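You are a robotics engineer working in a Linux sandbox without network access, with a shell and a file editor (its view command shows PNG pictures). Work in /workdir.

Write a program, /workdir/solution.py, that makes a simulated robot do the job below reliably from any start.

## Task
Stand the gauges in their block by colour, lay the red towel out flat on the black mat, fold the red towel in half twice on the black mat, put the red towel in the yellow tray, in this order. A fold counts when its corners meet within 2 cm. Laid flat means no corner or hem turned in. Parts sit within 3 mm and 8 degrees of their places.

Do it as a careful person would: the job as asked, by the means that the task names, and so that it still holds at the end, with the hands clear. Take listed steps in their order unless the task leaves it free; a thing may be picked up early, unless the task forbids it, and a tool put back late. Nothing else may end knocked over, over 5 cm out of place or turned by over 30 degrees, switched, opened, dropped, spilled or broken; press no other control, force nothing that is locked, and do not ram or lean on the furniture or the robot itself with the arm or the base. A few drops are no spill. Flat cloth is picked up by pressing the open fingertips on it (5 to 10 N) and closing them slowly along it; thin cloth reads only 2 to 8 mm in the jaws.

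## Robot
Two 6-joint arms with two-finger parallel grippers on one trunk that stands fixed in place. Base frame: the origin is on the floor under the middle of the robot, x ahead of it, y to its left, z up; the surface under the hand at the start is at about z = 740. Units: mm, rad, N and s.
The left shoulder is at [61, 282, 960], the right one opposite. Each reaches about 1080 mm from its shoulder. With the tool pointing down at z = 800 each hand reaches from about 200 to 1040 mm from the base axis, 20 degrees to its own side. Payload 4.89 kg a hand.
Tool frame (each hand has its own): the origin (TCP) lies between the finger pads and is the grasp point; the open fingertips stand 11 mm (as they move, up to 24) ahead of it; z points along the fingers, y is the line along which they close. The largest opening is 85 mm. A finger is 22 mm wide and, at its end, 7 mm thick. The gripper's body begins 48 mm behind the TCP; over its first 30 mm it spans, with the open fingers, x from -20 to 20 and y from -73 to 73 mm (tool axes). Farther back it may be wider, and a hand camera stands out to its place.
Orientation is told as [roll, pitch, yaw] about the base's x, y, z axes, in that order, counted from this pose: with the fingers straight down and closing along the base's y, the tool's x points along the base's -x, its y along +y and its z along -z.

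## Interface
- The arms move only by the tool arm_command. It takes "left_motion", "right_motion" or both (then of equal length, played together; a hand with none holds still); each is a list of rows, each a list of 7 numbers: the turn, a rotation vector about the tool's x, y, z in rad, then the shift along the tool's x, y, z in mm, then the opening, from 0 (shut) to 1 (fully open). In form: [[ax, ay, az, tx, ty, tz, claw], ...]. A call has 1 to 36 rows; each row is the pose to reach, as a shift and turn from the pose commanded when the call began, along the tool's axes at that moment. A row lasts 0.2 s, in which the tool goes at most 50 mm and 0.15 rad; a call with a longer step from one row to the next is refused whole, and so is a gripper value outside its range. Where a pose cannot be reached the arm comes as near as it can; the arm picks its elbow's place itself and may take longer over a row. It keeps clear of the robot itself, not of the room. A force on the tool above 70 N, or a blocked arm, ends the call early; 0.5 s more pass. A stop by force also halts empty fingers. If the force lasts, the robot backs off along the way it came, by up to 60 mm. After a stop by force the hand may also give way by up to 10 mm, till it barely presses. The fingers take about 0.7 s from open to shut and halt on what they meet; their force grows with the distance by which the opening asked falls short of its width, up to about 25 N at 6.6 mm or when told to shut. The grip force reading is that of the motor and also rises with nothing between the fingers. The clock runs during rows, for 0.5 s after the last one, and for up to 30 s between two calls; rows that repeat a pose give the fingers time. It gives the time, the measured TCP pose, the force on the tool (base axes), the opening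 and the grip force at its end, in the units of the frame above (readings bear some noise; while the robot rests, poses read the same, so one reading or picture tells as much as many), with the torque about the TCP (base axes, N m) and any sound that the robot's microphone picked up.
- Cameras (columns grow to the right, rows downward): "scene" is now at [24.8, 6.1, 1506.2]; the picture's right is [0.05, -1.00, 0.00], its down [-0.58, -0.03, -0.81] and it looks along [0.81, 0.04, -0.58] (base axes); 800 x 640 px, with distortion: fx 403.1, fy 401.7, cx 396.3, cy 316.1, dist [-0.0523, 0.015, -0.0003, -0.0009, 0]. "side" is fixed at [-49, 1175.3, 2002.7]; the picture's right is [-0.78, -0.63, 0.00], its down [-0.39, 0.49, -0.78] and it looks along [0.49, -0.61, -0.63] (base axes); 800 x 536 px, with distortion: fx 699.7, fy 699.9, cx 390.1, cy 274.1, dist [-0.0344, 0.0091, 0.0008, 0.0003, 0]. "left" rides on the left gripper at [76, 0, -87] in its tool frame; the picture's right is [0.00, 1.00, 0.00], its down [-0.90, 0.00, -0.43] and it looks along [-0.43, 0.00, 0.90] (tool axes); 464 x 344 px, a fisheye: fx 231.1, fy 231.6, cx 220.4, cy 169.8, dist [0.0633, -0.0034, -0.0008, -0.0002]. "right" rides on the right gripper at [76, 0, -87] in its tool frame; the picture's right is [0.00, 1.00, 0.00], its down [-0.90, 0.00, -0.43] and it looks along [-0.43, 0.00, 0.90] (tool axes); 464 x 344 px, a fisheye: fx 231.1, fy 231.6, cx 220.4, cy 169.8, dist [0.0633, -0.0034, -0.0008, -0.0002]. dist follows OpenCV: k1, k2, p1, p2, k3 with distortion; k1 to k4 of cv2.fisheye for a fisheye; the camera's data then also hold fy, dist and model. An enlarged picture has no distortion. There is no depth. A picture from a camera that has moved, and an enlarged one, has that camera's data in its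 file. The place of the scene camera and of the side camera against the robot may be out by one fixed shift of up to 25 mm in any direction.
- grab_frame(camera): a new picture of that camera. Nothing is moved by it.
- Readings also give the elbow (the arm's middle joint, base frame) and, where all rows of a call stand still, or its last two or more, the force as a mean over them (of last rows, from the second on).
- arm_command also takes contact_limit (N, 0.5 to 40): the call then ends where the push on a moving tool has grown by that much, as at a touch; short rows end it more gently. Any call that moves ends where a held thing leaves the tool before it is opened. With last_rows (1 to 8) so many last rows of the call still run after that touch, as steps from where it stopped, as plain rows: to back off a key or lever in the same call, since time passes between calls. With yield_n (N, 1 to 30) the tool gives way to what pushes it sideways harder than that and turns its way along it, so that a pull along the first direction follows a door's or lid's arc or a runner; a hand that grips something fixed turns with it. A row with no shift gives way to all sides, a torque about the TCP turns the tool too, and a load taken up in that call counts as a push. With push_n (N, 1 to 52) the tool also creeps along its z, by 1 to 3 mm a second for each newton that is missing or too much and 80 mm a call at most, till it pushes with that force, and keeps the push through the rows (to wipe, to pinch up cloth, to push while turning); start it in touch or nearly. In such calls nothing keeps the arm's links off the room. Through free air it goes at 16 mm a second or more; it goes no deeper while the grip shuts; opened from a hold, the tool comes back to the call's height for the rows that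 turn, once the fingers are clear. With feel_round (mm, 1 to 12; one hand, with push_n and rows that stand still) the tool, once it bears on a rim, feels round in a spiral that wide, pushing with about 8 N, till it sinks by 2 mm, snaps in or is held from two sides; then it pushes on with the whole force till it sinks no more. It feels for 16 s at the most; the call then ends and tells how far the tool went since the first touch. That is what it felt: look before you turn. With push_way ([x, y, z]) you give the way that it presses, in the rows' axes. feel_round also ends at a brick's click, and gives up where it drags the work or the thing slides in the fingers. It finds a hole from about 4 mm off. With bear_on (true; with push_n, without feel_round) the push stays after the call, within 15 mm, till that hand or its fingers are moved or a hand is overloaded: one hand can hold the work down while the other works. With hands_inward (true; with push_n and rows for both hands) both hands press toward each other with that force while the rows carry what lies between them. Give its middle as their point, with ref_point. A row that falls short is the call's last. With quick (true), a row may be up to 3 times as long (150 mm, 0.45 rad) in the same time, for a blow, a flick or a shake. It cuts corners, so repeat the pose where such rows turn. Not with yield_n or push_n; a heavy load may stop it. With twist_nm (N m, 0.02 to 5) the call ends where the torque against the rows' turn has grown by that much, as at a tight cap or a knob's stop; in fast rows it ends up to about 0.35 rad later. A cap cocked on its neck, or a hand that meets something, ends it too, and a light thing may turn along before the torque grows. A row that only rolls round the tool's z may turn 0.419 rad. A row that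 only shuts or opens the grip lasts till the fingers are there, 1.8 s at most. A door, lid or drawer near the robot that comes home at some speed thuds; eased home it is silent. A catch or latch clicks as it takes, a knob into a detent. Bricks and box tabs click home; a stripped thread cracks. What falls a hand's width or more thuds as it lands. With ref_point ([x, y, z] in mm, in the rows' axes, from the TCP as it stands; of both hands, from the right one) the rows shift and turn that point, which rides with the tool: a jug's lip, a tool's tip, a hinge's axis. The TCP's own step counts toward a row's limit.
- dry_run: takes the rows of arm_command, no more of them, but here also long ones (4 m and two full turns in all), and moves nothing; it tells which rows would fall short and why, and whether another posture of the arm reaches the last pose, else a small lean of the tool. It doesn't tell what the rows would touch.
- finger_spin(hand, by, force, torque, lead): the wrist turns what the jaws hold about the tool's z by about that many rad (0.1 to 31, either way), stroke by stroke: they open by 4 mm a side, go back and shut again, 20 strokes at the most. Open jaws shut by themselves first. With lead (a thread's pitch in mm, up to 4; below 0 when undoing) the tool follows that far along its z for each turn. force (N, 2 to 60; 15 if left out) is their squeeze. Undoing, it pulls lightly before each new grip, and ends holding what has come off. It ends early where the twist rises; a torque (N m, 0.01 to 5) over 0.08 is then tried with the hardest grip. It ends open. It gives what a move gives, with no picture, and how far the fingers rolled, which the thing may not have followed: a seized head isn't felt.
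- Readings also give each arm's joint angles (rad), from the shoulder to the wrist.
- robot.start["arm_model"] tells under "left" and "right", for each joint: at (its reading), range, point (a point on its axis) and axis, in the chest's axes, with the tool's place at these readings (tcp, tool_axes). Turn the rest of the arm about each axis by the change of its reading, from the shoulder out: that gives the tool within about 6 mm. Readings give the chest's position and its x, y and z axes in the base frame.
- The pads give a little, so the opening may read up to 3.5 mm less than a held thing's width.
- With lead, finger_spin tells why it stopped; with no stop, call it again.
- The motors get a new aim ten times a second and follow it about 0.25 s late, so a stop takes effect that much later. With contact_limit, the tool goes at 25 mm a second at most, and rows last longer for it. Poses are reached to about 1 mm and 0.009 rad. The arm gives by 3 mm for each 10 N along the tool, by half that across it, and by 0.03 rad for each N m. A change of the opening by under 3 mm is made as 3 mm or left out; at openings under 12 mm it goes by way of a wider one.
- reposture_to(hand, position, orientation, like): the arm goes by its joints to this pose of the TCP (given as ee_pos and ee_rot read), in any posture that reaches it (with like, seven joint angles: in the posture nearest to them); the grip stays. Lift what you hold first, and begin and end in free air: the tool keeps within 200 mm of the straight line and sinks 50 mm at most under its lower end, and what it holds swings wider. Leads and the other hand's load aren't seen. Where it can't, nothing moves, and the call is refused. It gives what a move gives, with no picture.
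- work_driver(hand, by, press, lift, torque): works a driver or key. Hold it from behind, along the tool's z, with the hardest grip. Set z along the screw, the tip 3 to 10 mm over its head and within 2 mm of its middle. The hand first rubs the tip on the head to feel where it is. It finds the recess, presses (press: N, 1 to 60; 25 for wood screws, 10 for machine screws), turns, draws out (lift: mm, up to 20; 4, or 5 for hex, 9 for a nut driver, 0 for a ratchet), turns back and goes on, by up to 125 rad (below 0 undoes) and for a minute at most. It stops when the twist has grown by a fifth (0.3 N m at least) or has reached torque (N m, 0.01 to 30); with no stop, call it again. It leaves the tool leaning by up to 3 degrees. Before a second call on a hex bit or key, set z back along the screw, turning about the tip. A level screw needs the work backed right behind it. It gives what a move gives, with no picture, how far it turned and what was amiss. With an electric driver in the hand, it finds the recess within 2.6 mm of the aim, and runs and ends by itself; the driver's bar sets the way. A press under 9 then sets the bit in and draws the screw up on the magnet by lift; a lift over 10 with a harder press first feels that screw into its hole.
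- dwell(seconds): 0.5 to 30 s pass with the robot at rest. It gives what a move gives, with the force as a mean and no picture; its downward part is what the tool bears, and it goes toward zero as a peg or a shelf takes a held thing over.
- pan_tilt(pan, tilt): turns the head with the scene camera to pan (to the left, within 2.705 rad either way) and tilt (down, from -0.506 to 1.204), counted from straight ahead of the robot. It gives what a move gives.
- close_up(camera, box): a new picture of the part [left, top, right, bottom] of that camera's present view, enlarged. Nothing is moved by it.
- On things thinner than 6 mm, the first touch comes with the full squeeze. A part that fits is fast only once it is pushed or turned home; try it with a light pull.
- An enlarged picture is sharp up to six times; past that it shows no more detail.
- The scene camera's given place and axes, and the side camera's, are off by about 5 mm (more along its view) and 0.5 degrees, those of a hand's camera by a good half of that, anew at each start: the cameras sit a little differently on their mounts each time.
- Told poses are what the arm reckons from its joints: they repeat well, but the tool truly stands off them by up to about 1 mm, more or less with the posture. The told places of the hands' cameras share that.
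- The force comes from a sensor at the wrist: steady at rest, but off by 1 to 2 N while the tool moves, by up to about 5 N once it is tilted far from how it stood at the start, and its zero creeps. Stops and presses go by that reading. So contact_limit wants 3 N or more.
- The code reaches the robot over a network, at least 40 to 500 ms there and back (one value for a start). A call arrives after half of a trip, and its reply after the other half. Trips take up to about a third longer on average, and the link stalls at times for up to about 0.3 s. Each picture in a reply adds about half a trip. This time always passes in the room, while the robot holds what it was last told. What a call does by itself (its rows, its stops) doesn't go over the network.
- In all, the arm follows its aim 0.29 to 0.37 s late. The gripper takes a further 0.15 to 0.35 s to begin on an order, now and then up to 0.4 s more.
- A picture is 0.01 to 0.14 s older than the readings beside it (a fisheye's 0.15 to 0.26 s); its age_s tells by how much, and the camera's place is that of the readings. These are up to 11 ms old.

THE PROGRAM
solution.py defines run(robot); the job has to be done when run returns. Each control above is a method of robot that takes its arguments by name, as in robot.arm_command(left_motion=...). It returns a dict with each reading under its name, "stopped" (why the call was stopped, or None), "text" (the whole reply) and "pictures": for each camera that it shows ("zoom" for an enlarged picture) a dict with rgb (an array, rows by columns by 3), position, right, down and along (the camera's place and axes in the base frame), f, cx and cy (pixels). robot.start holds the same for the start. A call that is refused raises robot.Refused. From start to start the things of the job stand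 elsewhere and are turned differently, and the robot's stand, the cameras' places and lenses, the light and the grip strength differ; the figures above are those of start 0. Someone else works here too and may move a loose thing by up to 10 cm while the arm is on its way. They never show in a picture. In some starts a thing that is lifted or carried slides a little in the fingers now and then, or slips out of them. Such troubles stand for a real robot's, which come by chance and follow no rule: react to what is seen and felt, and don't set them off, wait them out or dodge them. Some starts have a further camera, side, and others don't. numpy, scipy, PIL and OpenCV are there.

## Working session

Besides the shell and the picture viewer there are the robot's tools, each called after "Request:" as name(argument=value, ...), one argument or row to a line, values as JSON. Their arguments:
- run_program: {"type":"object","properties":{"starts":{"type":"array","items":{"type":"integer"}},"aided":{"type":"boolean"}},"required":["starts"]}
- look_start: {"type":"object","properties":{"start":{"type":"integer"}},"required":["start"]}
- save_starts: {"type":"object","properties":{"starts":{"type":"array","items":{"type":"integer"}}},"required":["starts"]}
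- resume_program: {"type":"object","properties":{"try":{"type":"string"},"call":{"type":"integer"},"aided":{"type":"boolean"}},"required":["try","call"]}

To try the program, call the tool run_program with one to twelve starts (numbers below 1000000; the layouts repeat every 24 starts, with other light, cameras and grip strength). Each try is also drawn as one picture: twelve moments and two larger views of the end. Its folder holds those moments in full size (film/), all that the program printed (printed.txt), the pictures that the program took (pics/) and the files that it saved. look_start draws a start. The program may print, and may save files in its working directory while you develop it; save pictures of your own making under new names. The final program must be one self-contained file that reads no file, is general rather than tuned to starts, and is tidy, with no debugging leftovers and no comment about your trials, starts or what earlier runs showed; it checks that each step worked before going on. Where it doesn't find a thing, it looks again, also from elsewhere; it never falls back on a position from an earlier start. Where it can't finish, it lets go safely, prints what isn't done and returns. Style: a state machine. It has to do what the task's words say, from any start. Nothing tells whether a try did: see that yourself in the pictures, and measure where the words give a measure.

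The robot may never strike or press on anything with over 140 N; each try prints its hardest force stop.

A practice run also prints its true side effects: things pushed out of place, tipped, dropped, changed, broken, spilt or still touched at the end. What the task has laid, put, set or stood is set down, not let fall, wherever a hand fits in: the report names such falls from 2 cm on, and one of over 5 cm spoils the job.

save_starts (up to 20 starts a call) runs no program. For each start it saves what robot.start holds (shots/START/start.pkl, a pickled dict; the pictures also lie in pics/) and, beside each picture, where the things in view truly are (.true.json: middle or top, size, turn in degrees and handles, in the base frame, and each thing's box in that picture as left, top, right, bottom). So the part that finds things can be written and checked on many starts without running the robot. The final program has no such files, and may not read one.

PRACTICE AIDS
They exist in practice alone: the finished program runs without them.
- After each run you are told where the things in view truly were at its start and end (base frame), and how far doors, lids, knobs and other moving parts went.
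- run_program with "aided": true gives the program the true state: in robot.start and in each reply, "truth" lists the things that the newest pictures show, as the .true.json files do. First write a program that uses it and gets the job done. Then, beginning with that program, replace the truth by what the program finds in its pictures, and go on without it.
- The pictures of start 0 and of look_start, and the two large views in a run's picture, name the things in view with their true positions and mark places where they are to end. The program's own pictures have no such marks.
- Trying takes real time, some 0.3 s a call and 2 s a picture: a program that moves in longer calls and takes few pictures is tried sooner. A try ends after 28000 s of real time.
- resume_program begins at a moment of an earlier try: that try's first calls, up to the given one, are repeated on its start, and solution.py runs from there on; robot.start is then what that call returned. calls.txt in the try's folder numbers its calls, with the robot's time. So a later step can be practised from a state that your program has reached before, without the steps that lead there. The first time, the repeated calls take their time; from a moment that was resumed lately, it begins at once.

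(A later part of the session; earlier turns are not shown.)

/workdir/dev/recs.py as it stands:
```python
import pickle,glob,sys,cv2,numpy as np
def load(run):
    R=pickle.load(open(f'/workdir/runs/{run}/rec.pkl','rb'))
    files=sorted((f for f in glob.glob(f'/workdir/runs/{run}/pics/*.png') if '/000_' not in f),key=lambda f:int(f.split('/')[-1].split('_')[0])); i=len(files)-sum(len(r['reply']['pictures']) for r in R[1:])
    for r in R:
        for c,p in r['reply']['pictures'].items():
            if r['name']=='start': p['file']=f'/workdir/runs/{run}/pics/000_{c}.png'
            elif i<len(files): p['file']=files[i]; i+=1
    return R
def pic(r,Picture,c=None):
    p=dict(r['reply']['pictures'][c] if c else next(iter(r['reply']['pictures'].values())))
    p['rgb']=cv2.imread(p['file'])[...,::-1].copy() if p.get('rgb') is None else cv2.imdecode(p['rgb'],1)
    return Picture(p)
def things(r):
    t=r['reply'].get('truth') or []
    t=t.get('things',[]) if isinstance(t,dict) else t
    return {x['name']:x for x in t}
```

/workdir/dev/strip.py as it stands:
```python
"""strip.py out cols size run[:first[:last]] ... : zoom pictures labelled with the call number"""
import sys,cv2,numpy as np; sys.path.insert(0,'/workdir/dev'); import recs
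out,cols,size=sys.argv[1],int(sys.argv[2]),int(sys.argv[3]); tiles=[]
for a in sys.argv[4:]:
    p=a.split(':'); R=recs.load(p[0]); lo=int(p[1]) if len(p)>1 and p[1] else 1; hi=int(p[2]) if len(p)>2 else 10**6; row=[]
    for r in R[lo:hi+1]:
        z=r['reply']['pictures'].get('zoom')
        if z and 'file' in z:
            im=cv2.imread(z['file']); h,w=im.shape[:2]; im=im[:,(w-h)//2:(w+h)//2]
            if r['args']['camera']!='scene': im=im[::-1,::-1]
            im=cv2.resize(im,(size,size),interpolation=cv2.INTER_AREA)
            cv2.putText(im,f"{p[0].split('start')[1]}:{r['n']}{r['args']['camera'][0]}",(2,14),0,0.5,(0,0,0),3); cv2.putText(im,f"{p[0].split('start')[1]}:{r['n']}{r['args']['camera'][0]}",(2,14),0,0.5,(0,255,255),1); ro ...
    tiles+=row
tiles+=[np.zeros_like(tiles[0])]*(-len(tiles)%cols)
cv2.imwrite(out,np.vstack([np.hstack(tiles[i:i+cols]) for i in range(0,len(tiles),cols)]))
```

```bash
cd /workdir; cat src/55_towel_work.py
```

```text
# ---------------------------------------------------------------- working with the towel

TRAIL = 115.0
# The way of the fingertips that lays down a towel hanging double, as (onwards, height above the mat):
# the hems slide from their first touch on, so that none turns under.
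FOLD_COURSE = ((0, 175), (0, 175), (0, 151), (40, 138), (78, 119), (116, 88), (152, 50), (178, 26), (200, 18))


class TowelWork(ClothHands):
    """Spreads the towel on the mat, folds it twice and lays it in the tray."""

    def __init__(self, rig):
        super().__init__(rig)
        self.mat = self.tray = None
        self.crease = -LEFT
        self.misses = self.pulls = 0


    # -- looking

    def look_around(self):
        self.park(*HANDS)
        return self.rig.look("scene")

    def find_mat(self):
        """Find the mat from the head, measure it with the left hand, and correct the head's place by it."""
        rough = find_mat(self.look_around(), (680, -350), (1020, 400))
        if rough is None:
            raise Retry("the black mat is not in sight")
        self.mat = find_mat(self.overhead("left", rough, 250), rough[:2] - 60, rough[:2] + 60)
        if self.mat is None:
            raise Retry("the black mat is not in clear view")
        self.rig.seat["scene"][:3] += self.rig.views["scene"].axes.T @ (self.mat - rough)
        log('mat', rough, self.mat, truth(None, 'black mat'))

    def find_tray(self):
        """Find the tray from the head; the hands have to be parked."""
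        self.obstacles["tray"] = self.tray = Tray(self.rig.look("scene"), (650, -850), (1400, self.mat[1]))

    def find_towel(self):
        """The towel's outline, wherever it lies on the table."""
        rough = Outline(self.look_around(), "towel", (520, -850), (1300, 750), TABLE + 8)
        low, high = rough.points.min(0), rough.points.max(0)
        hand = "left" if rough.middle[1] > self.mat[1] - 220 else "right"
        return self.watch(hand, (low + high) / 2, max(150.0, (high - low)[0] / 2 + 35, (high - low)[1] / 2))

    def watch_mat(self, centre, half=205):
        self.park("right")
        return self.watch("left", centre, half)

    # -- opening the towel

    def caught(self, success):
        self.misses = 0 if success else self.misses + 1
        if not success:
            raise Retry("the fingers did not catch the towel")

    def trail(self, corners):
        """Hang the towel from a corner and draw it over the table; returns its outline, and its tail."""
        grips = [corner for corner in corners if self.corner_grip("right", corner, self.misses)]
        if not grips:
            raise Retry("the towel is out of reach")
        self.park("left")
        corner = grips[self.misses // 2 % len(grips)]
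        self.caught(self.pinch({"right": self.corner_grip("right", corner, self.misses)}, 10.0))
        y = min(self.mat[1], 30.0)
        self.move_tips({"right": [vec(self.tips("right")[:2], 950)]}, 40)
        self.yaw["right"] = np.pi / 2 + self.twist["right"]
        self.move_tips({"right": [vec(720, self.tips("right")[1], 1190), vec(730, y + 110, 1190)]}, 40, 3)
        self.move_tips({"right": [vec(740, y + 20, 1055), vec(750, y - 130, 895), vec(760, y - 310, 770)]}, 25, 2)
        outline = self.watch("left", vec(770, y - 50), 195)
        tail = int(norm(outline.points - self.tips("right")).argmax())
        log('tail', norm(outline.at(tail) - self.tips('right')))
        return outline, tail

    def take_corner(self, outline):
        """Get one of the towel's own corners into the right hand: only then does it trail at full length."""
        corners = sorted(outline.corners(), key=lambda c: c.flaw)
        for last in (False, False, True):
            outline, tail = self.trail(corners)
            if last or norm(outline.at(tail) - self.tips("right")) > 1.22 * TOWEL_SIDE:
                return outline, tail
            self.release("right")
            corners = sorted(outline.corners(), key=lambda c: norm(c.place - outline.at(tail)) + 8 * c.flaw)

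    def next_corner(self, outline, trailing=None):
        """The corner that is most likely next to the held one, and how doubtful that is."""
        held = self.tips("right")

        def doubt(corner):
            reach = held - corner.place
            astray = 0 if trailing is None else 10 * max(0.0, 0.6 + unit(reach) @ trailing)
            return (corner.flaw + abs(norm(reach[:2]) - TOWEL_SIDE + 25) / 25
                    + norm(corner.sides - unit(reach)).min() / 0.4 + astray)
        corner = min(outline.corners(), key=doubt)
        log('next corner', corner.place, corner.flaw, doubt(corner), norm(held - corner.place))
        return corner, doubt(corner)

    def swing_out(self, outline, tail):
        """Lift a hem near the tail too, and lay the towel so that a corner next to the held one trails."""
        held, options = self.tips("right"), []
        for sense in (1, -1):
            index = tail + sense * np.arange(45, 160, 5)
            outward = outline.normals[index % len(outline.points)]
            facing = np.sum(outward * unit(outline.at(index) - held), axis=1)
            good = int(np.cumprod(facing > 0.45).sum())
            k = max(good - 8, 0)
            options.append((min(good, 15) - sense * 2, outline.at(index[k]), -outward[k]))
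        _, point, inward = max(options, key=lambda option: option[0])
        log('hem options', [(o[0], o[1].round()) for o in options])
        yaw = -0.5 + wrap(heading(inward) + 0.5, np.pi)
        self.caught(self.pinch({"left": (point + inward * 18, yaw, 50.0)}))
        span, y = norm(self.tips("left") - self.tips("right")) - 8, self.mat[1] - 10
        self.move_tips({hand: [vec(self.tips(hand)[:2], 880)] for hand in HANDS})
        self.sweep(span, y, [(650, 1060), (650, 1060), (650, 1020), (760, 920), (890, 810), (940, 772)])
        self.release("left")
        return self.watch("left", vec(790, y + 10), 195)

    def sweep(self, span, y, course, step=25.0):
        """Carry the held edge, span wide, along a course of (x, z)."""
        self.move_tips({hand: [vec(x, y + SIDE[hand] * span / 2, z) for x, z in course] for hand in HANDS},
                       step, 2)

    def open_up(self, outline):
        """From any heap to two neighbouring corners in the hands."""
        outline, tail = self.take_corner(outline)
        (corner, doubt), trailing = self.next_corner(outline), None
        if doubt > 2.0 or not self.corner_grip("left", corner, 0):
            outline, trailing = self.swing_out(outline, tail), -AHEAD
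        for size in range(len(CORNER_GRIPS)):
            grip = self.corner_grip("left", self.next_corner(outline, trailing)[0], size)
            if grip and self.pinch({"left": grip}):
                return
            self.release("left")
            outline = self.watch("left", outline.middle, 195)
        raise Retry("the fingers did not catch a second corner")

    def best_hem(self, outline):
        """Two clean corners within reach with a hem between them, and the side on which the towel lies."""
        corners, pairs = outline.corners(), []
        for a, b in ((a, b) for a in corners for b in corners if a is not b):
            length, along = norm(b.place - a.place), unit(b.place - a.place)
            flaw = (max(a.flaw, b.flaw) + abs(length - TOWEL_SIDE) / 25
                    + (norm(a.sides[0] - along) + norm(b.sides[1] + along)) / 0.7)
            for body, pair in ((1, (a, b)), (-1, (b, a))):
                crossed = along[1] * body + 1
                if outline.area < 0.7 * TOWEL_SIDE ** 2 and (body < 0 or crossed > 0.3):
                    continue
                if flaw < 2.4 and crossed < 1.3 and all(self.corner_grip(h, c, 0, body) for h, c in zip(HANDS, pair)):
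                    pairs.append((flaw + crossed, pair, body))
        log('hems', [(round(p[0], 1), p[2]) for p in pairs])
        return min(pairs, key=lambda p: p[0])[1:] if pairs else None

    def take_hem(self, pair, body):
        self.park("left")
        grips = {hand: self.corner_grip(hand, corner, self.misses, body) for hand, corner in zip(HANDS, pair)}
        self.caught(all(grips.values()) and self.pinch(grips))

    def lay_out(self, body):
        """Hang the towel from the held hem, stretch that and draw it onto the mat; returns the outline."""
        rig, (x, y) = self.rig, self.mat[:2]
        self.move_tips({hand: [vec(self.tips(hand)[:2], 880)] for hand in HANDS})
        for hand in HANDS:
            self.yaw[hand] = heading(AHEAD * body - LEFT * SIDE[hand]) + self.twist[hand]
        self.sweep(235, y, [(780, 1100)], 35)
        rig.move({hand: [(rig.aim[hand][0] + LEFT * SIDE[hand] * 42, None, None)] for hand in HANDS},
                 step=3, contact_limit=3)
        span = self.tips("left")[1] - self.tips("right")[1] - 5
        log('stretched', span, rig.force('left'), rig.force('right'), tnote())
        rig.zoom('scene', box_around(vec(780, y, 930), np.array([0, 220, 200])))
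        first = x + (160 if body > 0 else -215)
        self.sweep(span, y, [(first - body * along, z) for along, z in (
            (0, 1090), (0, 1090), (0, 1045), (45, 1024), (130, 950), (250, 828), (310, 774), (360, 760))])
        self.release(*HANDS)
        self.pulls = 0
        return self.watch_mat(vec(first - body * 215, y))

    # -- smoothing

    def is_flat(self, quad):
        log('quad', quad.corners[:, :2].round().tolist(), 'len', quad.lengths.round(), 'gap', norm(quad.gaps).round(), 'bulge', quad.bulge,
            'rough', (1000 * np.array([quad.outline.roughness(c) for c in quad.corners])).round(1))
        return (quad.outline.whole and quad.outline.area > 0.975 * TOWEL_SIDE ** 2
                and quad.lengths.min() > TOWEL_SIDE - 9 and quad.bulge < 9 and norm(quad.gaps).max() < 7.5)

    def is_placed(self, quad):
        return (abs(quad.yaw) < 0.3 and abs(quad.corners - self.mat)[:, :2].max() < MAT_HALF - 6
                and quad.centre[0] < self.mat[0] + 25)

    def can_smooth(self, quad):
        """Whether drawing the towel to and fro along the mat may be enough to flatten it."""
        missing = abs(quad.missing() @ turn(UP, quad.yaw))
        return (quad.outline.area > 0.84 * TOWEL_SIDE ** 2 and self.pulls < 4 and abs(quad.yaw) < 0.25
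                and abs(quad.corners - self.mat)[:, 1].max() < MAT_HALF - 6
                and missing[:, 0].max() < 60 and missing[:, 1].max() < (40, 25, 18, 14)[self.pulls])

    def smooth(self, quad):
        """Press on two corners and draw the towel over the mat, which turns out what lies under it."""
        onwards = quad.centre[0] < self.mat[0] - 15
        shift = way(quad.yaw) * np.clip(self.mat[0] + (14 if onwards else -42) - quad.centre[0], -100, 100)
        ends = quad.corners[[0, 3] if onwards else [1, 2]] - quad.gaps[[0, 3] if onwards else [1, 2]]
        spread = unit(ends[0] - ends[1]) * np.clip((TOWEL_SIDE - norm(ends[0] - ends[1])) / 2, 1, 10)
        starts = ends + unit(quad.centre - ends) * 24
        log('smooth', shift, spread, quad.missing()[:, :2].round().tolist())
        self.pulls += 1
        self.rub({hand: (start, start + shift + spread * SIDE[hand]) for hand, start in zip(HANDS, starts)})
        return self.watch_mat(quad.centre + shift)

    # -- folding

    def fold_once(self, quad):
        """Lift the middles of the side hems, so that the halves hang together, and lay them down."""
        sides = dict(zip(HANDS, (quad.side(1), quad.side(3))))
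        across = unit(sides["left"][0] - sides["right"][0])
        self.caught(self.pinch({hand: (middle - across * SIDE[hand] * 22, heading(-across * SIDE[hand]), 56.0)
                                for hand, (middle, _) in sides.items()}, 3.0))
        span = norm(self.tips("left") - self.tips("right")) - 1
        self.move_tips({hand: [vec(self.tips(hand)[:2], 925)] for hand in HANDS}, 25)
        self.yaw = {hand: -SIDE[hand] * np.pi / 2 for hand in HANDS}
        x, y = self.mat[0] - 232, self.mat[1]
        self.sweep(span, y, [(x, 925)] + [(x + along, MAT_TOP + up) for along, up in FOLD_COURSE])
        self.release(*HANDS)
        return self.watch_mat(vec(x + 140, y), 160)

    def is_folded_once(self, quad):
        log('once', terr(1), quad.corners[:, :2].round().tolist(), 'len', quad.lengths.round(), 'gap', norm(quad.gaps).round(), 'bulge', quad.bulge)
        return (abs(quad.lengths[[1, 3]] - TOWEL_SIDE / 2 - 3).max() < 9 and quad.bulge < 11
                and abs(quad.lengths[[0, 2]] - TOWEL_SIDE - 2).max() < 12)

    def take_both_layers(self, hand, hem, inward):
        """Push the upper layer back from the hem, and rock the fingertips onto the lower one."""
        yaw, opening = heading(inward), 56.0
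        spot = vec((hem - inward * 10)[:2], MAT_TOP + 6)
        place, axes = on_fingertip_edge(spot, yaw, -0.25, opening)
        self.hover({hand: (place, axes, opening)}, 0.0)
        self.press({hand: [HOLD] * 7 + [(place + inward * 22, None, None), HOLD]}, 6.0, stay=True)
        spot = spot + self.rig.aim[hand][0] - place
        self.press({hand: [(*on_fingertip_edge(spot, yaw, lean, opening), None)
                           for lean in (-0.125, 0, 0.125, 0.25, 0.375, 0.5)] + [HOLD] * 2}, 6.0, 48.0, stay=True)

    def fold_again(self, quad):
        """Lift the middles of the crease and of both hems, and lay the halves down to the right."""
        rig = self.rig
        crease, hem = quad.side(0)[0], quad.side(2)[0]
        inward = unit(crease - hem)
        self.crease = np.cross(inward, UP)
        place = crease - inward * 13 + UP * (3 + tip_ahead(60))

        def ease(option):
            hand, lead, askew = option
            spare = min(spare_reach(hand, place + self.crease * (along - lead) + UP * up,
                                    tool(heading(-inward) + askew)) for along, up in FOLD_COURSE[1::2] + ((lead, 18), (200, 18)))
            return min(spare, 12) - abs(lead - 120) / 50 - abs(askew) * 40
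        far, lead, askew = max(itertools.product(HANDS, range(50, 210, 15), (0, 0.08, -0.08, 0.16, -0.16)), key=ease)
        log('fold plan', far, lead, askew, ease((far, lead, askew)))
        self.park("left")
        self.take_both_layers(HANDS[far == "left"], hem, inward)
        self.hover({far: (place, tool(heading(-inward) + askew), 60.0)}, 3.0)
        self.caught(self.gather(HANDS))
        for hand in HANDS:
            p, a = rig.measured(hand); rig.zoom(hand, box_around(p + a[:, 2] * 22, np.array([34, 34, 20])))
        feet = {hand: rig.aim[hand][0] + UP * (MAT_TOP - self.tips(hand)[2]) for hand in HANDS}
        self.carry(rig.rows({hand: [(feet[hand] + UP * up, None, None) for up in (100, 180)] for hand in HANDS}, 25, 2))
        log('hanging', tnote(), [rig.force(h) for h in HANDS])
        rig.zoom('scene', box_around(vec(quad.centre[:2], 860), np.array([100, 100, 130])))
        self.carry(rig.rows({hand: [(feet[hand] + self.crease * (along - lead) + UP * up, None, None)
                                    for along, up in FOLD_COURSE] for hand in HANDS}, 25, 2))
        log('laid', tnote())
        self.release(*HANDS)
        self.park(*HANDS)
        return self.watch_mat(quad.centre + self.crease * (135 - lead), 140)

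    def is_folded_twice(self, quad):
        log('twice', terr(2), quad.corners[:, :2].round().tolist(), 'len', quad.lengths.round(), 'gap', norm(quad.gaps).round(), 'bulge', quad.bulge, round(quad.outline.area / TOWEL_SIDE ** 2, 3))
        return (0.235 < quad.outline.area / TOWEL_SIDE ** 2 < 0.28 and quad.bulge < 18
                and abs(quad.lengths - TOWEL_SIDE / 2 - 4).max() < 16)

    # -- the tray

    def watch_tray(self):
        """Measure the tray with the left hand's camera, which stays clear of the right arm's way."""
        near = self.tray.centre
        sight = near - vec(700, self.mat[1] + 130, 1100)
        place, axes = viewpoint(near, norm(sight), heading(sight), np.arctan2(norm(sight[:2]), -sight[2]))
        if norm(self.rig.aim["left"][0] - place) > 30:
            self.rig.travel("left", place, axes, FULL_OPEN, settle=2)
        view = self.rig.zoom("left", box_around(near, vec(230, 230, 0)))
        self.obstacles["tray"] = self.tray = Tray(view, near[:2] - 290, near[:2] + 290)
        return self.tray.centre, self.tray.inward

    def stow(self, quad):
        """Take the packet by its last crease and draw it over the rim into the tray."""
        rig = self.rig
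        edge, out = max((quad.side(k) for k in range(4)), key=lambda side: side[1] @ self.crease)
        tray, inward = self.watch_tray()
        self.caught(self.scoop("right", edge, out))
        twist = wrap(self.yaw["right"] - heading(out))

        def pose(spot, ahead):
            return fingertips_at("right", spot, heading(ahead) + twist)

        def draw(course, step):
            self.carry(rig.rows({"right": [(*pose(*point), None) for point in course]}, step, 2))
            self.crease = course[-1][1]

        first, last = self.tips("right") - out * TRAIL, tray - inward * (TRAY_HALF + 25 + TRAIL)
        if (first - last) @ inward < 30 or abs(np.cross(first - last, inward)[2]) > 100:
            bow, t = norm((last - first)[:2]) * 0.4, np.linspace(0, 1, 191)[:, None]
            curve = ((1 - t) ** 3 * first + 3 * (1 - t) ** 2 * t * (first + out * bow)
                     + 3 * (1 - t) * t ** 2 * (last - inward * bow / 2) + t ** 3 * last) * [1, 1, 0]
            aheads = unit(np.gradient(curve, axis=0))[10::10]
            spots = curve[10::10] + aheads * TRAIL
            spots[:, 2] = MAT_TOP + 20 + 40 * ramp(norm(spots - spots[-1]), 70, 0)
            draw(list(zip(spots, aheads)), 20)
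            log('at rim', terr(2), tnote())
            before = tray
            tray, inward = self.watch_tray()
            if norm(tray - before) > 15:
                draw([(tray - inward * along + UP * 60, inward) for along in (TRAY_HALF + 70, TRAY_HALF + 25)], 20)
        depth = min(50.0, 1070 - norm(tray[:2] - (60, -420)))
        done = (self.tips("right") - tray) @ inward
        draw([(tray + inward * along + UP * up, inward)
              for along, up in ((-90, 63), (-30, 43), (depth - 30, 28), (depth, 20)) if along > min(done, depth - 1)], 15)
        log('in tray', depth, terr(2), tnote())
        self.release("right", opening=36.0)
        self.park("left")
        return self.watch("right", tray, 165)

    def is_stowed(self, outline):
        quad = Quad(outline)
        log('stowed', terr(2), self.tray.spread(outline.points).max(), 'len', quad.lengths.round(), 'gap', norm(quad.gaps).round(), 'bulge', quad.bulge, round(outline.area / TOWEL_SIDE ** 2, 3))
        return self.tray.spread(outline.points).max() < TRAY_HALF + 12
```

```bash
cd /workdir; cat src/60_job.py src/y1.py src/zlib.py src/z3.py src/dev_hook.py; cat dev/build.sh
```

```text
# ---------------------------------------------------------------- the job

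class Job:
    """A state machine: each state is a method that does one step, checks it and returns the next state."""

    STEPS = ("the gauges are not all standing in their block", "the towel has not been laid out flat",
             "the towel is not folded twice", "the towel is not in the tray")

    def __init__(self, robot):
        self.rig = Rig(robot)
        self.gauges, self.towel = GaugeWork(self.rig), TowelWork(self.rig)
        self.outline, self.done, self.body, self.hem_tries = None, 0, 1, 0
        # For each state: how often it may be entered, and where to go on if it meets something unexpected.
        self.states = {
            self.find_places: (3, self.find_places),
            self.survey_gauges: (25, self.survey_gauges),
            self.move_gauge: (50, self.survey_gauges),
            self.check_gauges: (5, self.survey_gauges),
            self.find_towel: (25, self.find_towel),
            self.judge_towel: (80, self.find_towel),
            self.open_towel: (9, self.find_towel),
            self.lay_towel: (12, self.find_towel),
            self.smooth_towel: (45, self.find_towel),
            self.fold_once: (6, self.find_towel),
            self.fold_again: (6, self.find_towel),
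            self.find_packet: (5, self.find_packet),
            self.stow_towel: (5, self.find_packet)}

    def run(self, state=None):
        state, visits = state or self.find_places, dict.fromkeys(self.states, 0)
        while state is not None:
            limit, fallback = self.states[state]
            visits[state] += 1
            if visits[state] > limit:
                raise Failed(f"the step {state.__name__} keeps going wrong")
            log('STATE', state.__name__)
            try:
                state = state()
            except (Retry, self.rig.robot.Refused) as trouble:
                log('RETRY', trouble)
                self.let_go()
                state = fallback

    def let_go(self):
        """Lower whatever the hands may hold until it rests, open them and lift them clear."""
        rig = self.rig
        rig.aim = {hand: rig.measured(hand) for hand in HANDS}
        shut = [hand for hand in HANDS if rig.opening[hand] == 0]
        high = [hand for hand in shut if rig.aim[hand][0][2] > 820]
        if high:
            shift = AHEAD * max(0.0, 730 - min(rig.aim[hand][0][0] for hand in high))
            rig.move({hand: [(rig.aim[hand][0] + shift, None, None),
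                             (vec((rig.aim[hand][0] + shift)[:2], min(rig.aim[hand][0][2], 880)), None, None)]
                      for hand in high}, step=30)
        if shut:
            rig.move({hand: [(vec(rig.aim[hand][0][:2], TABLE + 42 - 30 * (rig.width(hand) > 13)), None, None)]
                      for hand in shut}, step=5, contact_limit=4)
            rig.move({hand: [(None, None, min(FULL_OPEN, rig.width(hand) + 36))] for hand in shut}, settle=6)
        low = [hand for hand in HANDS if rig.aim[hand][0][2] < 850]
        if low:
            rig.move({hand: [(vec(rig.aim[hand][0][:2], 880), None, None)] for hand in low}, step=20)

    # -- the gauges

    def find_places(self):
        rig, towel = self.rig, self.towel
        towel.park(*HANDS)
        rig.call("pan_tilt", pan=0.0, tilt=0.72)
        scene = rig.look("scene")
        rig.balance("scene", scene, (620, -500), (1050, 550))
        rig.balance("right", rig.views["right"], (600, -700), (1050, 700))
        self.gauges.find_block(scene)
        towel.find_mat()
        towel.obstacles["block"] = self.gauges.block
        return self.survey_gauges

    def survey_gauges(self):
        self.gauges.survey()
        return self.move_gauge

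    def move_gauge(self):
        gauge = self.gauges.choose()
        if gauge is None:
            return self.check_gauges
        self.gauges.handle(gauge)
        return self.move_gauge

    def check_gauges(self):
        if not self.gauges.check_block():
            return self.survey_gauges
        self.towel.obstacles.update(self.gauges.gauges)
        if self.gauges.stand:
            self.towel.obstacles["stand"] = self.gauges.stand
        self.done = 1
        return self.find_towel

    # -- the towel

    def find_towel(self):
        self.done = 1
        self.outline = self.towel.find_towel()
        return self.judge_towel

    def judge_towel(self):
        quad = Quad(self.outline)
        if self.towel.is_flat(quad) and self.towel.is_placed(quad):
            self.done, self.hem_tries = 2, 0
            return self.fold_once
        return self.smooth_towel if self.towel.can_smooth(quad) else self.open_towel

    def open_towel(self):
        hem = self.hem_tries < 2 and self.towel.best_hem(self.outline)
        if hem:
            self.towel.take_hem(*hem)
        else:
            self.towel.open_up(self.outline)
        self.body, self.hem_tries = (hem[1], self.hem_tries + 1) if hem else (1, 0)
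        return self.lay_towel

    def lay_towel(self):
        self.outline = self.towel.lay_out(self.body)
        return self.judge_towel

    def smooth_towel(self):
        self.outline = self.towel.smooth(Quad(self.outline))
        return self.judge_towel

    def fold_once(self):
        self.outline = self.towel.fold_once(Quad(self.outline))
        return self.fold_again if self.towel.is_folded_once(Quad(self.outline)) else self.judge_towel

    def fold_again(self):
        self.outline = self.towel.fold_again(Quad(self.outline))
        if not self.towel.is_folded_twice(Quad(self.outline)):
            return self.judge_towel
        self.done = 3
        return self.find_packet

    def find_packet(self):
        self.towel.park(*HANDS)
        self.towel.find_tray()
        self.outline = self.towel.find_towel()
        return self.stow_towel if self.towel.is_folded_twice(Quad(self.outline)) else self.judge_towel

    def stow_towel(self):
        self.outline = self.towel.stow(Quad(self.outline))
        if not self.towel.is_stowed(self.outline):
            return self.stow_towel
        self.done = 4
        return None
class _Late(Exception): pass
def run(robot):
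    job=Job(robot); job.find_places()
    for s in job.states: job.states[s]=(99,job.states[s][1])
    job.towel.obstacles['gauges']=g=Plate('g',(42,65),70,[0]); g.top[:2]=job.gauges.block.top[:2]; g.yaw=job.gauges.block.yaw
    job.towel.park(*HANDS); job.towel.find_tray()
    op=job.open_towel
    def open_towel():
        if _time.time()-_T0>LIMIT: raise _Late()
        return op()
    job.open_towel=open_towel; job.states[open_towel]=job.states[op]
    try:
        while True: job.run(job.find_towel); log('CYCLE DONE')
    except Failed as e: log('FAILED',e); print(e)
    except _Late: pass
LIMIT=1900

# ---- experiments by resume
SEATS={}
def begin(robot):
    st=dict(robot.start); st['pictures']={c:robot.grab_frame(camera=c)['pictures'][c] for c in ('left','right','scene')}
    st.update({k:v for k,v in robot.dwell(seconds=0.5).items() if k!='pictures'})
    robot.start=st; rig=Rig(robot); w=TowelWork(rig); w.mat=np.array(truth(rig,'black mat')['top'],float)
    rig.opening={h:0.0 if rig.width(h)<12 else min(85,rig.width(h)) for h in HANDS}
    rig.balance('scene',rig.views['scene'],(620,-500),(1050,550))
    for h in HANDS: rig.balance(h,rig.views[h],(600,-700),(1050,700))
    return rig,w
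def own(): return np.array(truth(None,'red towel')['own_corners'],float)
def tipshot(rig,h,half=34):
    p,a=rig.measured(h); return rig.zoom(h,box_around(p+a[:,2]*22,np.array([half,half,20])))
def snap(w,centre,half=(130,180,60)): w.rig.zoom('scene',box_around(centre,np.array(half)))
SEAT39=vec(1.95,-1.38,3.04,np.array([.2,.24,.21])/57)
def wide(rig,h,down=90,half=(60,120,110)):
    p,a=rig.measured(h); return rig.zoom(h,box_around(p+a[:,2]*22-UP*down+AHEAD*30,np.array(half)))
def both_layers(w,hand,hem,inward,inside=6.,clear=6.,opening=48.):
    yaw=heading(inward); spot=vec((hem-inward*clear)[:2],MAT_TOP+6)
    place,axes=on_fingertip_edge(spot,yaw,-0.25,opening)
    w.hover({hand:(place,axes,opening)},0.0)
    w.press({hand:[HOLD]*7+[(place+inward*(inside+clear),None,None),HOLD]},6.0,stay=True)
    spot=spot+w.rig.aim[hand][0]-place; tipshot(w.rig,hand,45)
    w.press({hand:[(*on_fingertip_edge(spot,yaw,lean,opening),None) for lean in (-0.125,0,0.125,0.25,0.375,0.5)]+[HOLD]*2},6.0,48.0,stay=True)
    log('rocked',spot,hem,tnote()); tipshot(w.rig,hand,45)
def lay2(w,quad,lead,course=FOLD_COURSE,stages=((0,3),(3,4),(4,5),(5,7),(7,99))):
    rig=w.rig; feet={h:rig.aim[h][0]+UP*(MAT_TOP-w.tips(h)[2]) for h in HANDS}
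    w.carry(rig.rows({h:[(feet[h]+UP*up,None,None) for up in (100,180)] for h in HANDS},25,2))
    log('hanging',tnote()); wide(rig,'right')
    for a,b in stages:
        w.carry(rig.rows({h:[(feet[h]+w.crease*(along-lead)+UP*up,None,None) for along,up in course[a:b]] for h in HANDS},25,1))
        log('lay',course[a:b][-1],terr(2),tnote())
        p=rig.measured('right')[0]; rig.zoom('right',box_around(vec(p[0]+30,p[1]+50,(MAT_TOP+p[2])/2),np.array([40,110,(p[2]-MAT_TOP)/2])))
    w.release(*HANDS); w.park(*HANDS)
    q=Quad(w.watch_mat(quad.centre+w.crease*(course[-1][0]-65-lead),140)); w.is_folded_twice(q); log(tnote()); return q
EDGE=600.; LONG=((0,175),(0,175),(0,151),(60,132),(150,112),(200,92),(250,60),(290,30),(330,18))
def level_tool(roll):
    return turn(AHEAD,roll)@np.array([LEFT,UP,AHEAD]).T
def edge_fold(w,quad,over=20.):
    sides = dict(zip(HANDS, (quad.side(1), quad.side(3))))
    across = unit(sides["left"][0] - sides["right"][0])
    w.caught(w.pinch({hand: (middle - across * SIDE[hand] * 22, heading(-across * SIDE[hand]), 56.0) for hand, (middle, _) in sides.items()}, 3.0))
    span = norm(w.tips("left") - w.tips("right")) - 1
    w.move_tips({hand: [vec(w.tips(hand)[:2], 925)] for hand in HANDS}, 25)
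    w.yaw = {hand: -SIDE[hand] * np.pi / 2 for hand in HANDS}
    y=w.mat[1]
    w.sweep(span,y,[(EDGE+a,MAT_TOP+u) for a,u in ((-12,180),(-12,180),(-12,180),(-12,122),(4,118),(30,100),(62,70),(97,34),(142-over,18))])
    log('edge laid',tnote()); w.release(*HANDS)
    return w.watch_mat(vec(EDGE+70,y),160)
def edge_clamp(w,y,opening=70.):
    rig=w.rig; ax=level_tool(0); goal=vec(EDGE-4-tip_ahead(0),y,MAT_TOP)
    log('spare',spare_reach('right',goal,ax))
    rig.move({'right':[(vec(540,y-100,900),ax,opening),(vec(540,y,800),ax,None),(vec(540,y,MAT_TOP),ax,None)]},step=40,settle=2)
    log('before',rig.measured('right')[0],rig.force('right'),rig.joints('right'),np.array(rig.now['right_elbow']))
    r=rig.move({'right':[(goal,ax,None)]},step=8,settle=2); tipshot(rig,'right',50)
    rig.move({'right':[(None,None,opening*s) for s in vec(np.linspace(1,0,7)[1:],0,0,0)]})
    log('clamped',rig.measured('right')[0],rig.width('right'),rig.force('right'),tnote()); tipshot(rig,'right',50)
def edge_lay(w,y0,roll=1.42,shots=True,low=19):
    rig=w.rig; f=rig.aim['left'][0]+UP*(MAT_TOP-w.tips('left')[2]); n=rig.aim['right'][0].copy(); n[2]=MAT_TOP
    def rows(course,settle=1):
        w.carry(rig.rows({'left':[(f+vec(dx,dy,up),None,None) for dx,dy,up,r in course],'right':[(n+vec(dx,dy,max(up+4,low) if up<170 else up),level_tool(r),None) for dx,dy,up,r in course]},25,settle))
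        log('lay',course[-1],terr(2),rig.width('right'),rig.force('right'),tnote())
        if shots: p=rig.measured('right')[0]; rig.zoom('scene',box_around(vec(p[0]+90,p[1]+30,(MAT_TOP+p[2])/2),np.array([90,130,(p[2]-MAT_TOP)/2+20])))
    rows([(0,0,60,0),(40,0,180,0)],2); d=y0-n[1]
    C=[(72,d-along,up,roll*np.interp(up,(26,50,119,151),(1,.8,.2,0))) for along,up in LONG]
    rows(C[:4]); rows(C[4:5]); rows(C[5:7]); rows(C[7:])
    rig.move({'right':[(None,None,16.)],'left':[(None,None,FULL_OPEN)]},settle=6)
    rig.move({'right':[(rig.aim['right'][0]-AHEAD*60,None,None)],'left':[(rig.aim['left'][0]+UP*70,None,None)]},step=10,settle=1)
    log('released',terr(2),tnote()); tipshot(rig,'right',90)
    rig.move({'right':[(rig.aim['right'][0]+UP*150,None,None)]})
    w.park(*HANDS)
    q=Quad(w.watch_mat(vec(730,y0-265),140)); w.is_folded_twice(q); log(tnote()); return q
def edge_again(w,quad):
    rig=w.rig; crease=quad.side(0)[0]; y=(quad.side(1)[0][1]+quad.side(3)[0][1])/2
    w.park('left'); edge_clamp(w,y)
    w.hover({'left':(vec(crease[0]-13,y,MAT_TOP+4+tip_ahead(52)),tool(0),52.)},3.)
    w.gather(['left'])
    return edge_lay(w,220.)
def run(robot):
    rig,w=begin(robot); rig.seat['left']=SEAT39
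    quad=Quad(w.watch_mat(vec(835,30),205)); w.is_flat(quad)
    quad=Quad(edge_fold(w,quad)); w.is_folded_once(quad)
    edge_again(w,quad)


# ---- development only
import time as _time, pickle as _pickle, traceback as _tb, os as _os
_REC = []
_T0 = _time.time()
def log(*a):
    with open('log.txt', 'a') as f:
        f.write(f"[{_REC[-1]['n'] if _REC else 0} t={_REC[-1]['reply'].get('clock') if _REC else 0} w={_time.time()-_T0:.0f}] " + ' '.join(np.array2string(x, precision=2, suppress_small=True, separator=',').replace('\n', '') if isinstance(x, np.ndarray) else (f'{x:.2f}' if isinstance(x, float) else str(x)) for x in a) + '\n')
def truth(rig, name=None):
    for r in reversed(_REC):
        t = r['reply'].get('truth') or []
        t = t.get('things', []) if isinstance(t, dict) else t
        for x in t:
            if x['name'] == name: return x
class _Spy:
    def __init__(s, robot):
        s._r = robot; s.start = robot.start; s.Refused = robot.Refused; s._keep('start', {}, robot.start)
    def _keep(s, name, args, reply):
        r = {k: v for k, v in reply.items() if k != 'pictures'}
        r['pictures'] = {c: {k: (cv2.imencode('.png', v)[1] if k == 'rgb' and _KEEP else None if k == 'rgb' else v) for k, v in p.items()} for c, p in reply.get('pictures', {}).items()}
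        _REC.append(dict(n=len(_REC), name=name, args=args, reply=r, wall=_time.time() - _T0))
    def __getattr__(s, name):
        def f(**a):
            r = getattr(s._r, name)(**a); s._keep(name, a, r); return r
        return f
_KEEP = False
_run = run
def run(robot):
    try:
        _run(_Spy(robot))
    except Exception:
        log(_tb.format_exc()); print(_tb.format_exc()[-600:])
    finally:
        _pickle.dump(_REC, open('rec.pkl', 'wb'))
def describe(rig, g, colour=None):
    t = truth(rig, (colour or (g.colour if g else '')) + ' pin gauge')
    out = [] if g is None else [g.centre, 'tilt', float(np.degrees(g.tilt)), 'head', float(np.degrees(heading(g.axis))), 'score', float(g.score)]
    if t: out += ['| true', (g.centre - g.axis * 10 - t['centre']) if g else np.array(t['centre']), t['tilt']]
    return out or [None]
def tnote():
    t = truth(None, 'red towel')
    return f"| {np.array(t['own_corners']).astype(int).tolist()} {t['lies_open']}".replace(', ', ',') if t else ''
def terr(n):
    t = truth(None, 'red towel')
    if not t: return ''
    c = np.array(t['own_corners'], float); d = norm(c[:, None] - c[None])
    return f"ERR{n}={d.max() if n == 2 else min(max(d[0,1],d[2,3]),max(d[0,3],d[1,2])):.0f}"
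#!/bin/bash
# usage: build.sh main-file(s)
cd /workdir; cat src/[1-6]*.py "$@" src/dev_hook.py > solution.py; python3 -m py_compile solution.py && echo built
```

```bash
cd /workdir; cat dev/brief.py dev/z.sh dev/e1.py; ls
```

```text
"""brief.py run : one line per start with the key events"""
import sys,glob,re
for d in sorted(glob.glob(f'/workdir/runs/{sys.argv[1]}_start*')):
    out=[]; state=''; prev=''
    for l in open(d+'/log.txt'):
        m=re.match(r'\[(\d+) t=\S+ w=(\d+)\] (.*)',l)
        if not m: out.append(l.strip()[:100]); continue
        n,w,t=m.groups()
        if t.startswith('STATE'): state=t[6:]
        elif t.startswith('tail'): out.append('T'+t.split()[1][:3])
        elif t.startswith('hem options'): out.append('SW')
        elif t.startswith('next corner') and prev.startswith('outline') and out[-1]=='SW': out[-1]+='%.1f/%.0f'%tuple(map(float,t.split()[-2:]))
        elif t.startswith('hems [('): out.append('HEM'+re.findall(r'(-?1)\)',t)[0] if 0 else 'HEM')
        elif t.startswith('outline') and state in('lay_towel','smooth_towel') and 'True' in t: out.append(f"{n}:{state[0].upper()}={t.split()[2]}")
        elif t.startswith('RETRY'): out.append(f"{n}:!"+t[6:].replace('the fingers did not catch','miss').replace('the towel','')[:30].strip())
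        elif t.startswith('pinched') and state=='fold_again': out.append('w'+'/'.join(re.findall(r'\), ([\d.]+)\)',t)))
        elif t.startswith('scooped'): out.append('sc'+t.split()[1][:4])
        elif re.match('once|twice|stowed|at rim|in tray',t):
            e=re.search(r'ERR\d=(\d+)',t); out.append(f"{n}:{t.split(' ERR')[0].upper()[:6]}={e[1] if e else '?'}")
        elif re.match('FAILED|CYCLE|carry',t): out.append(t[:40])
        prev=t
    print(d.split('start')[1],f'[{w}s]',' '.join(out))
#!/bin/bash
cd /workdir; sed -e 's/array//g' -e 's/np.float64(\([-0-9]*\)[.0-9]*)/\1/g' -e 's/  */ /g' -e 's/ t=[0-9.None]* w=[0-9]*//' runs/$1/log.txt | grep -v outline | cut -c1-200 | tail -n +${2:-1}; python3 dev/strip.py dev/v.png ${3:-4} ${4:-340} $1; date
import sys,re,glob,numpy as np; sys.path.insert(0,'/workdir'); sys.path.insert(0,'/workdir/dev')
import recs, solution as S, cv2
for run in sorted(glob.glob('runs/031_start*')):
    name=run.split('/')[1]; R=recs.load(name); L=open(run+'/log.txt').read()
    seat=np.array(eval(re.search(r'seat (\[.*?\])',L).group(1)))/[1,1,1,57,57,57]
    my=float(re.search(r"'top': \[850.0, (.*?),",L).group(1)); out=[]
    for r in R:
        z=r['reply']['pictures'].get('zoom')
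        if not z or 'file' not in z or r['args']['camera']!='left': continue
        z=dict(z); z['rgb']=cv2.imread(z['file'])[:,:,::-1]; v=S.Picture(z).mount(seat)
        g=S.level_grid((560,my-120),(650,my+120),0.5,740)
        if not v.shows(g).all(): continue
        p=np.median(v.read(v.rgb.sum(2).astype(np.float32),g),axis=1); d=np.gradient(p)
        out.append((round(560+0.5*d[:110].argmax(),1),round(615+0.5*d[110:].argmin(),1),int(v.place[0]),int(v.place[2])))
    print(name,my,out[:5])
__pycache__
dev
pics
runs
shots
solution.py
src
start0
```

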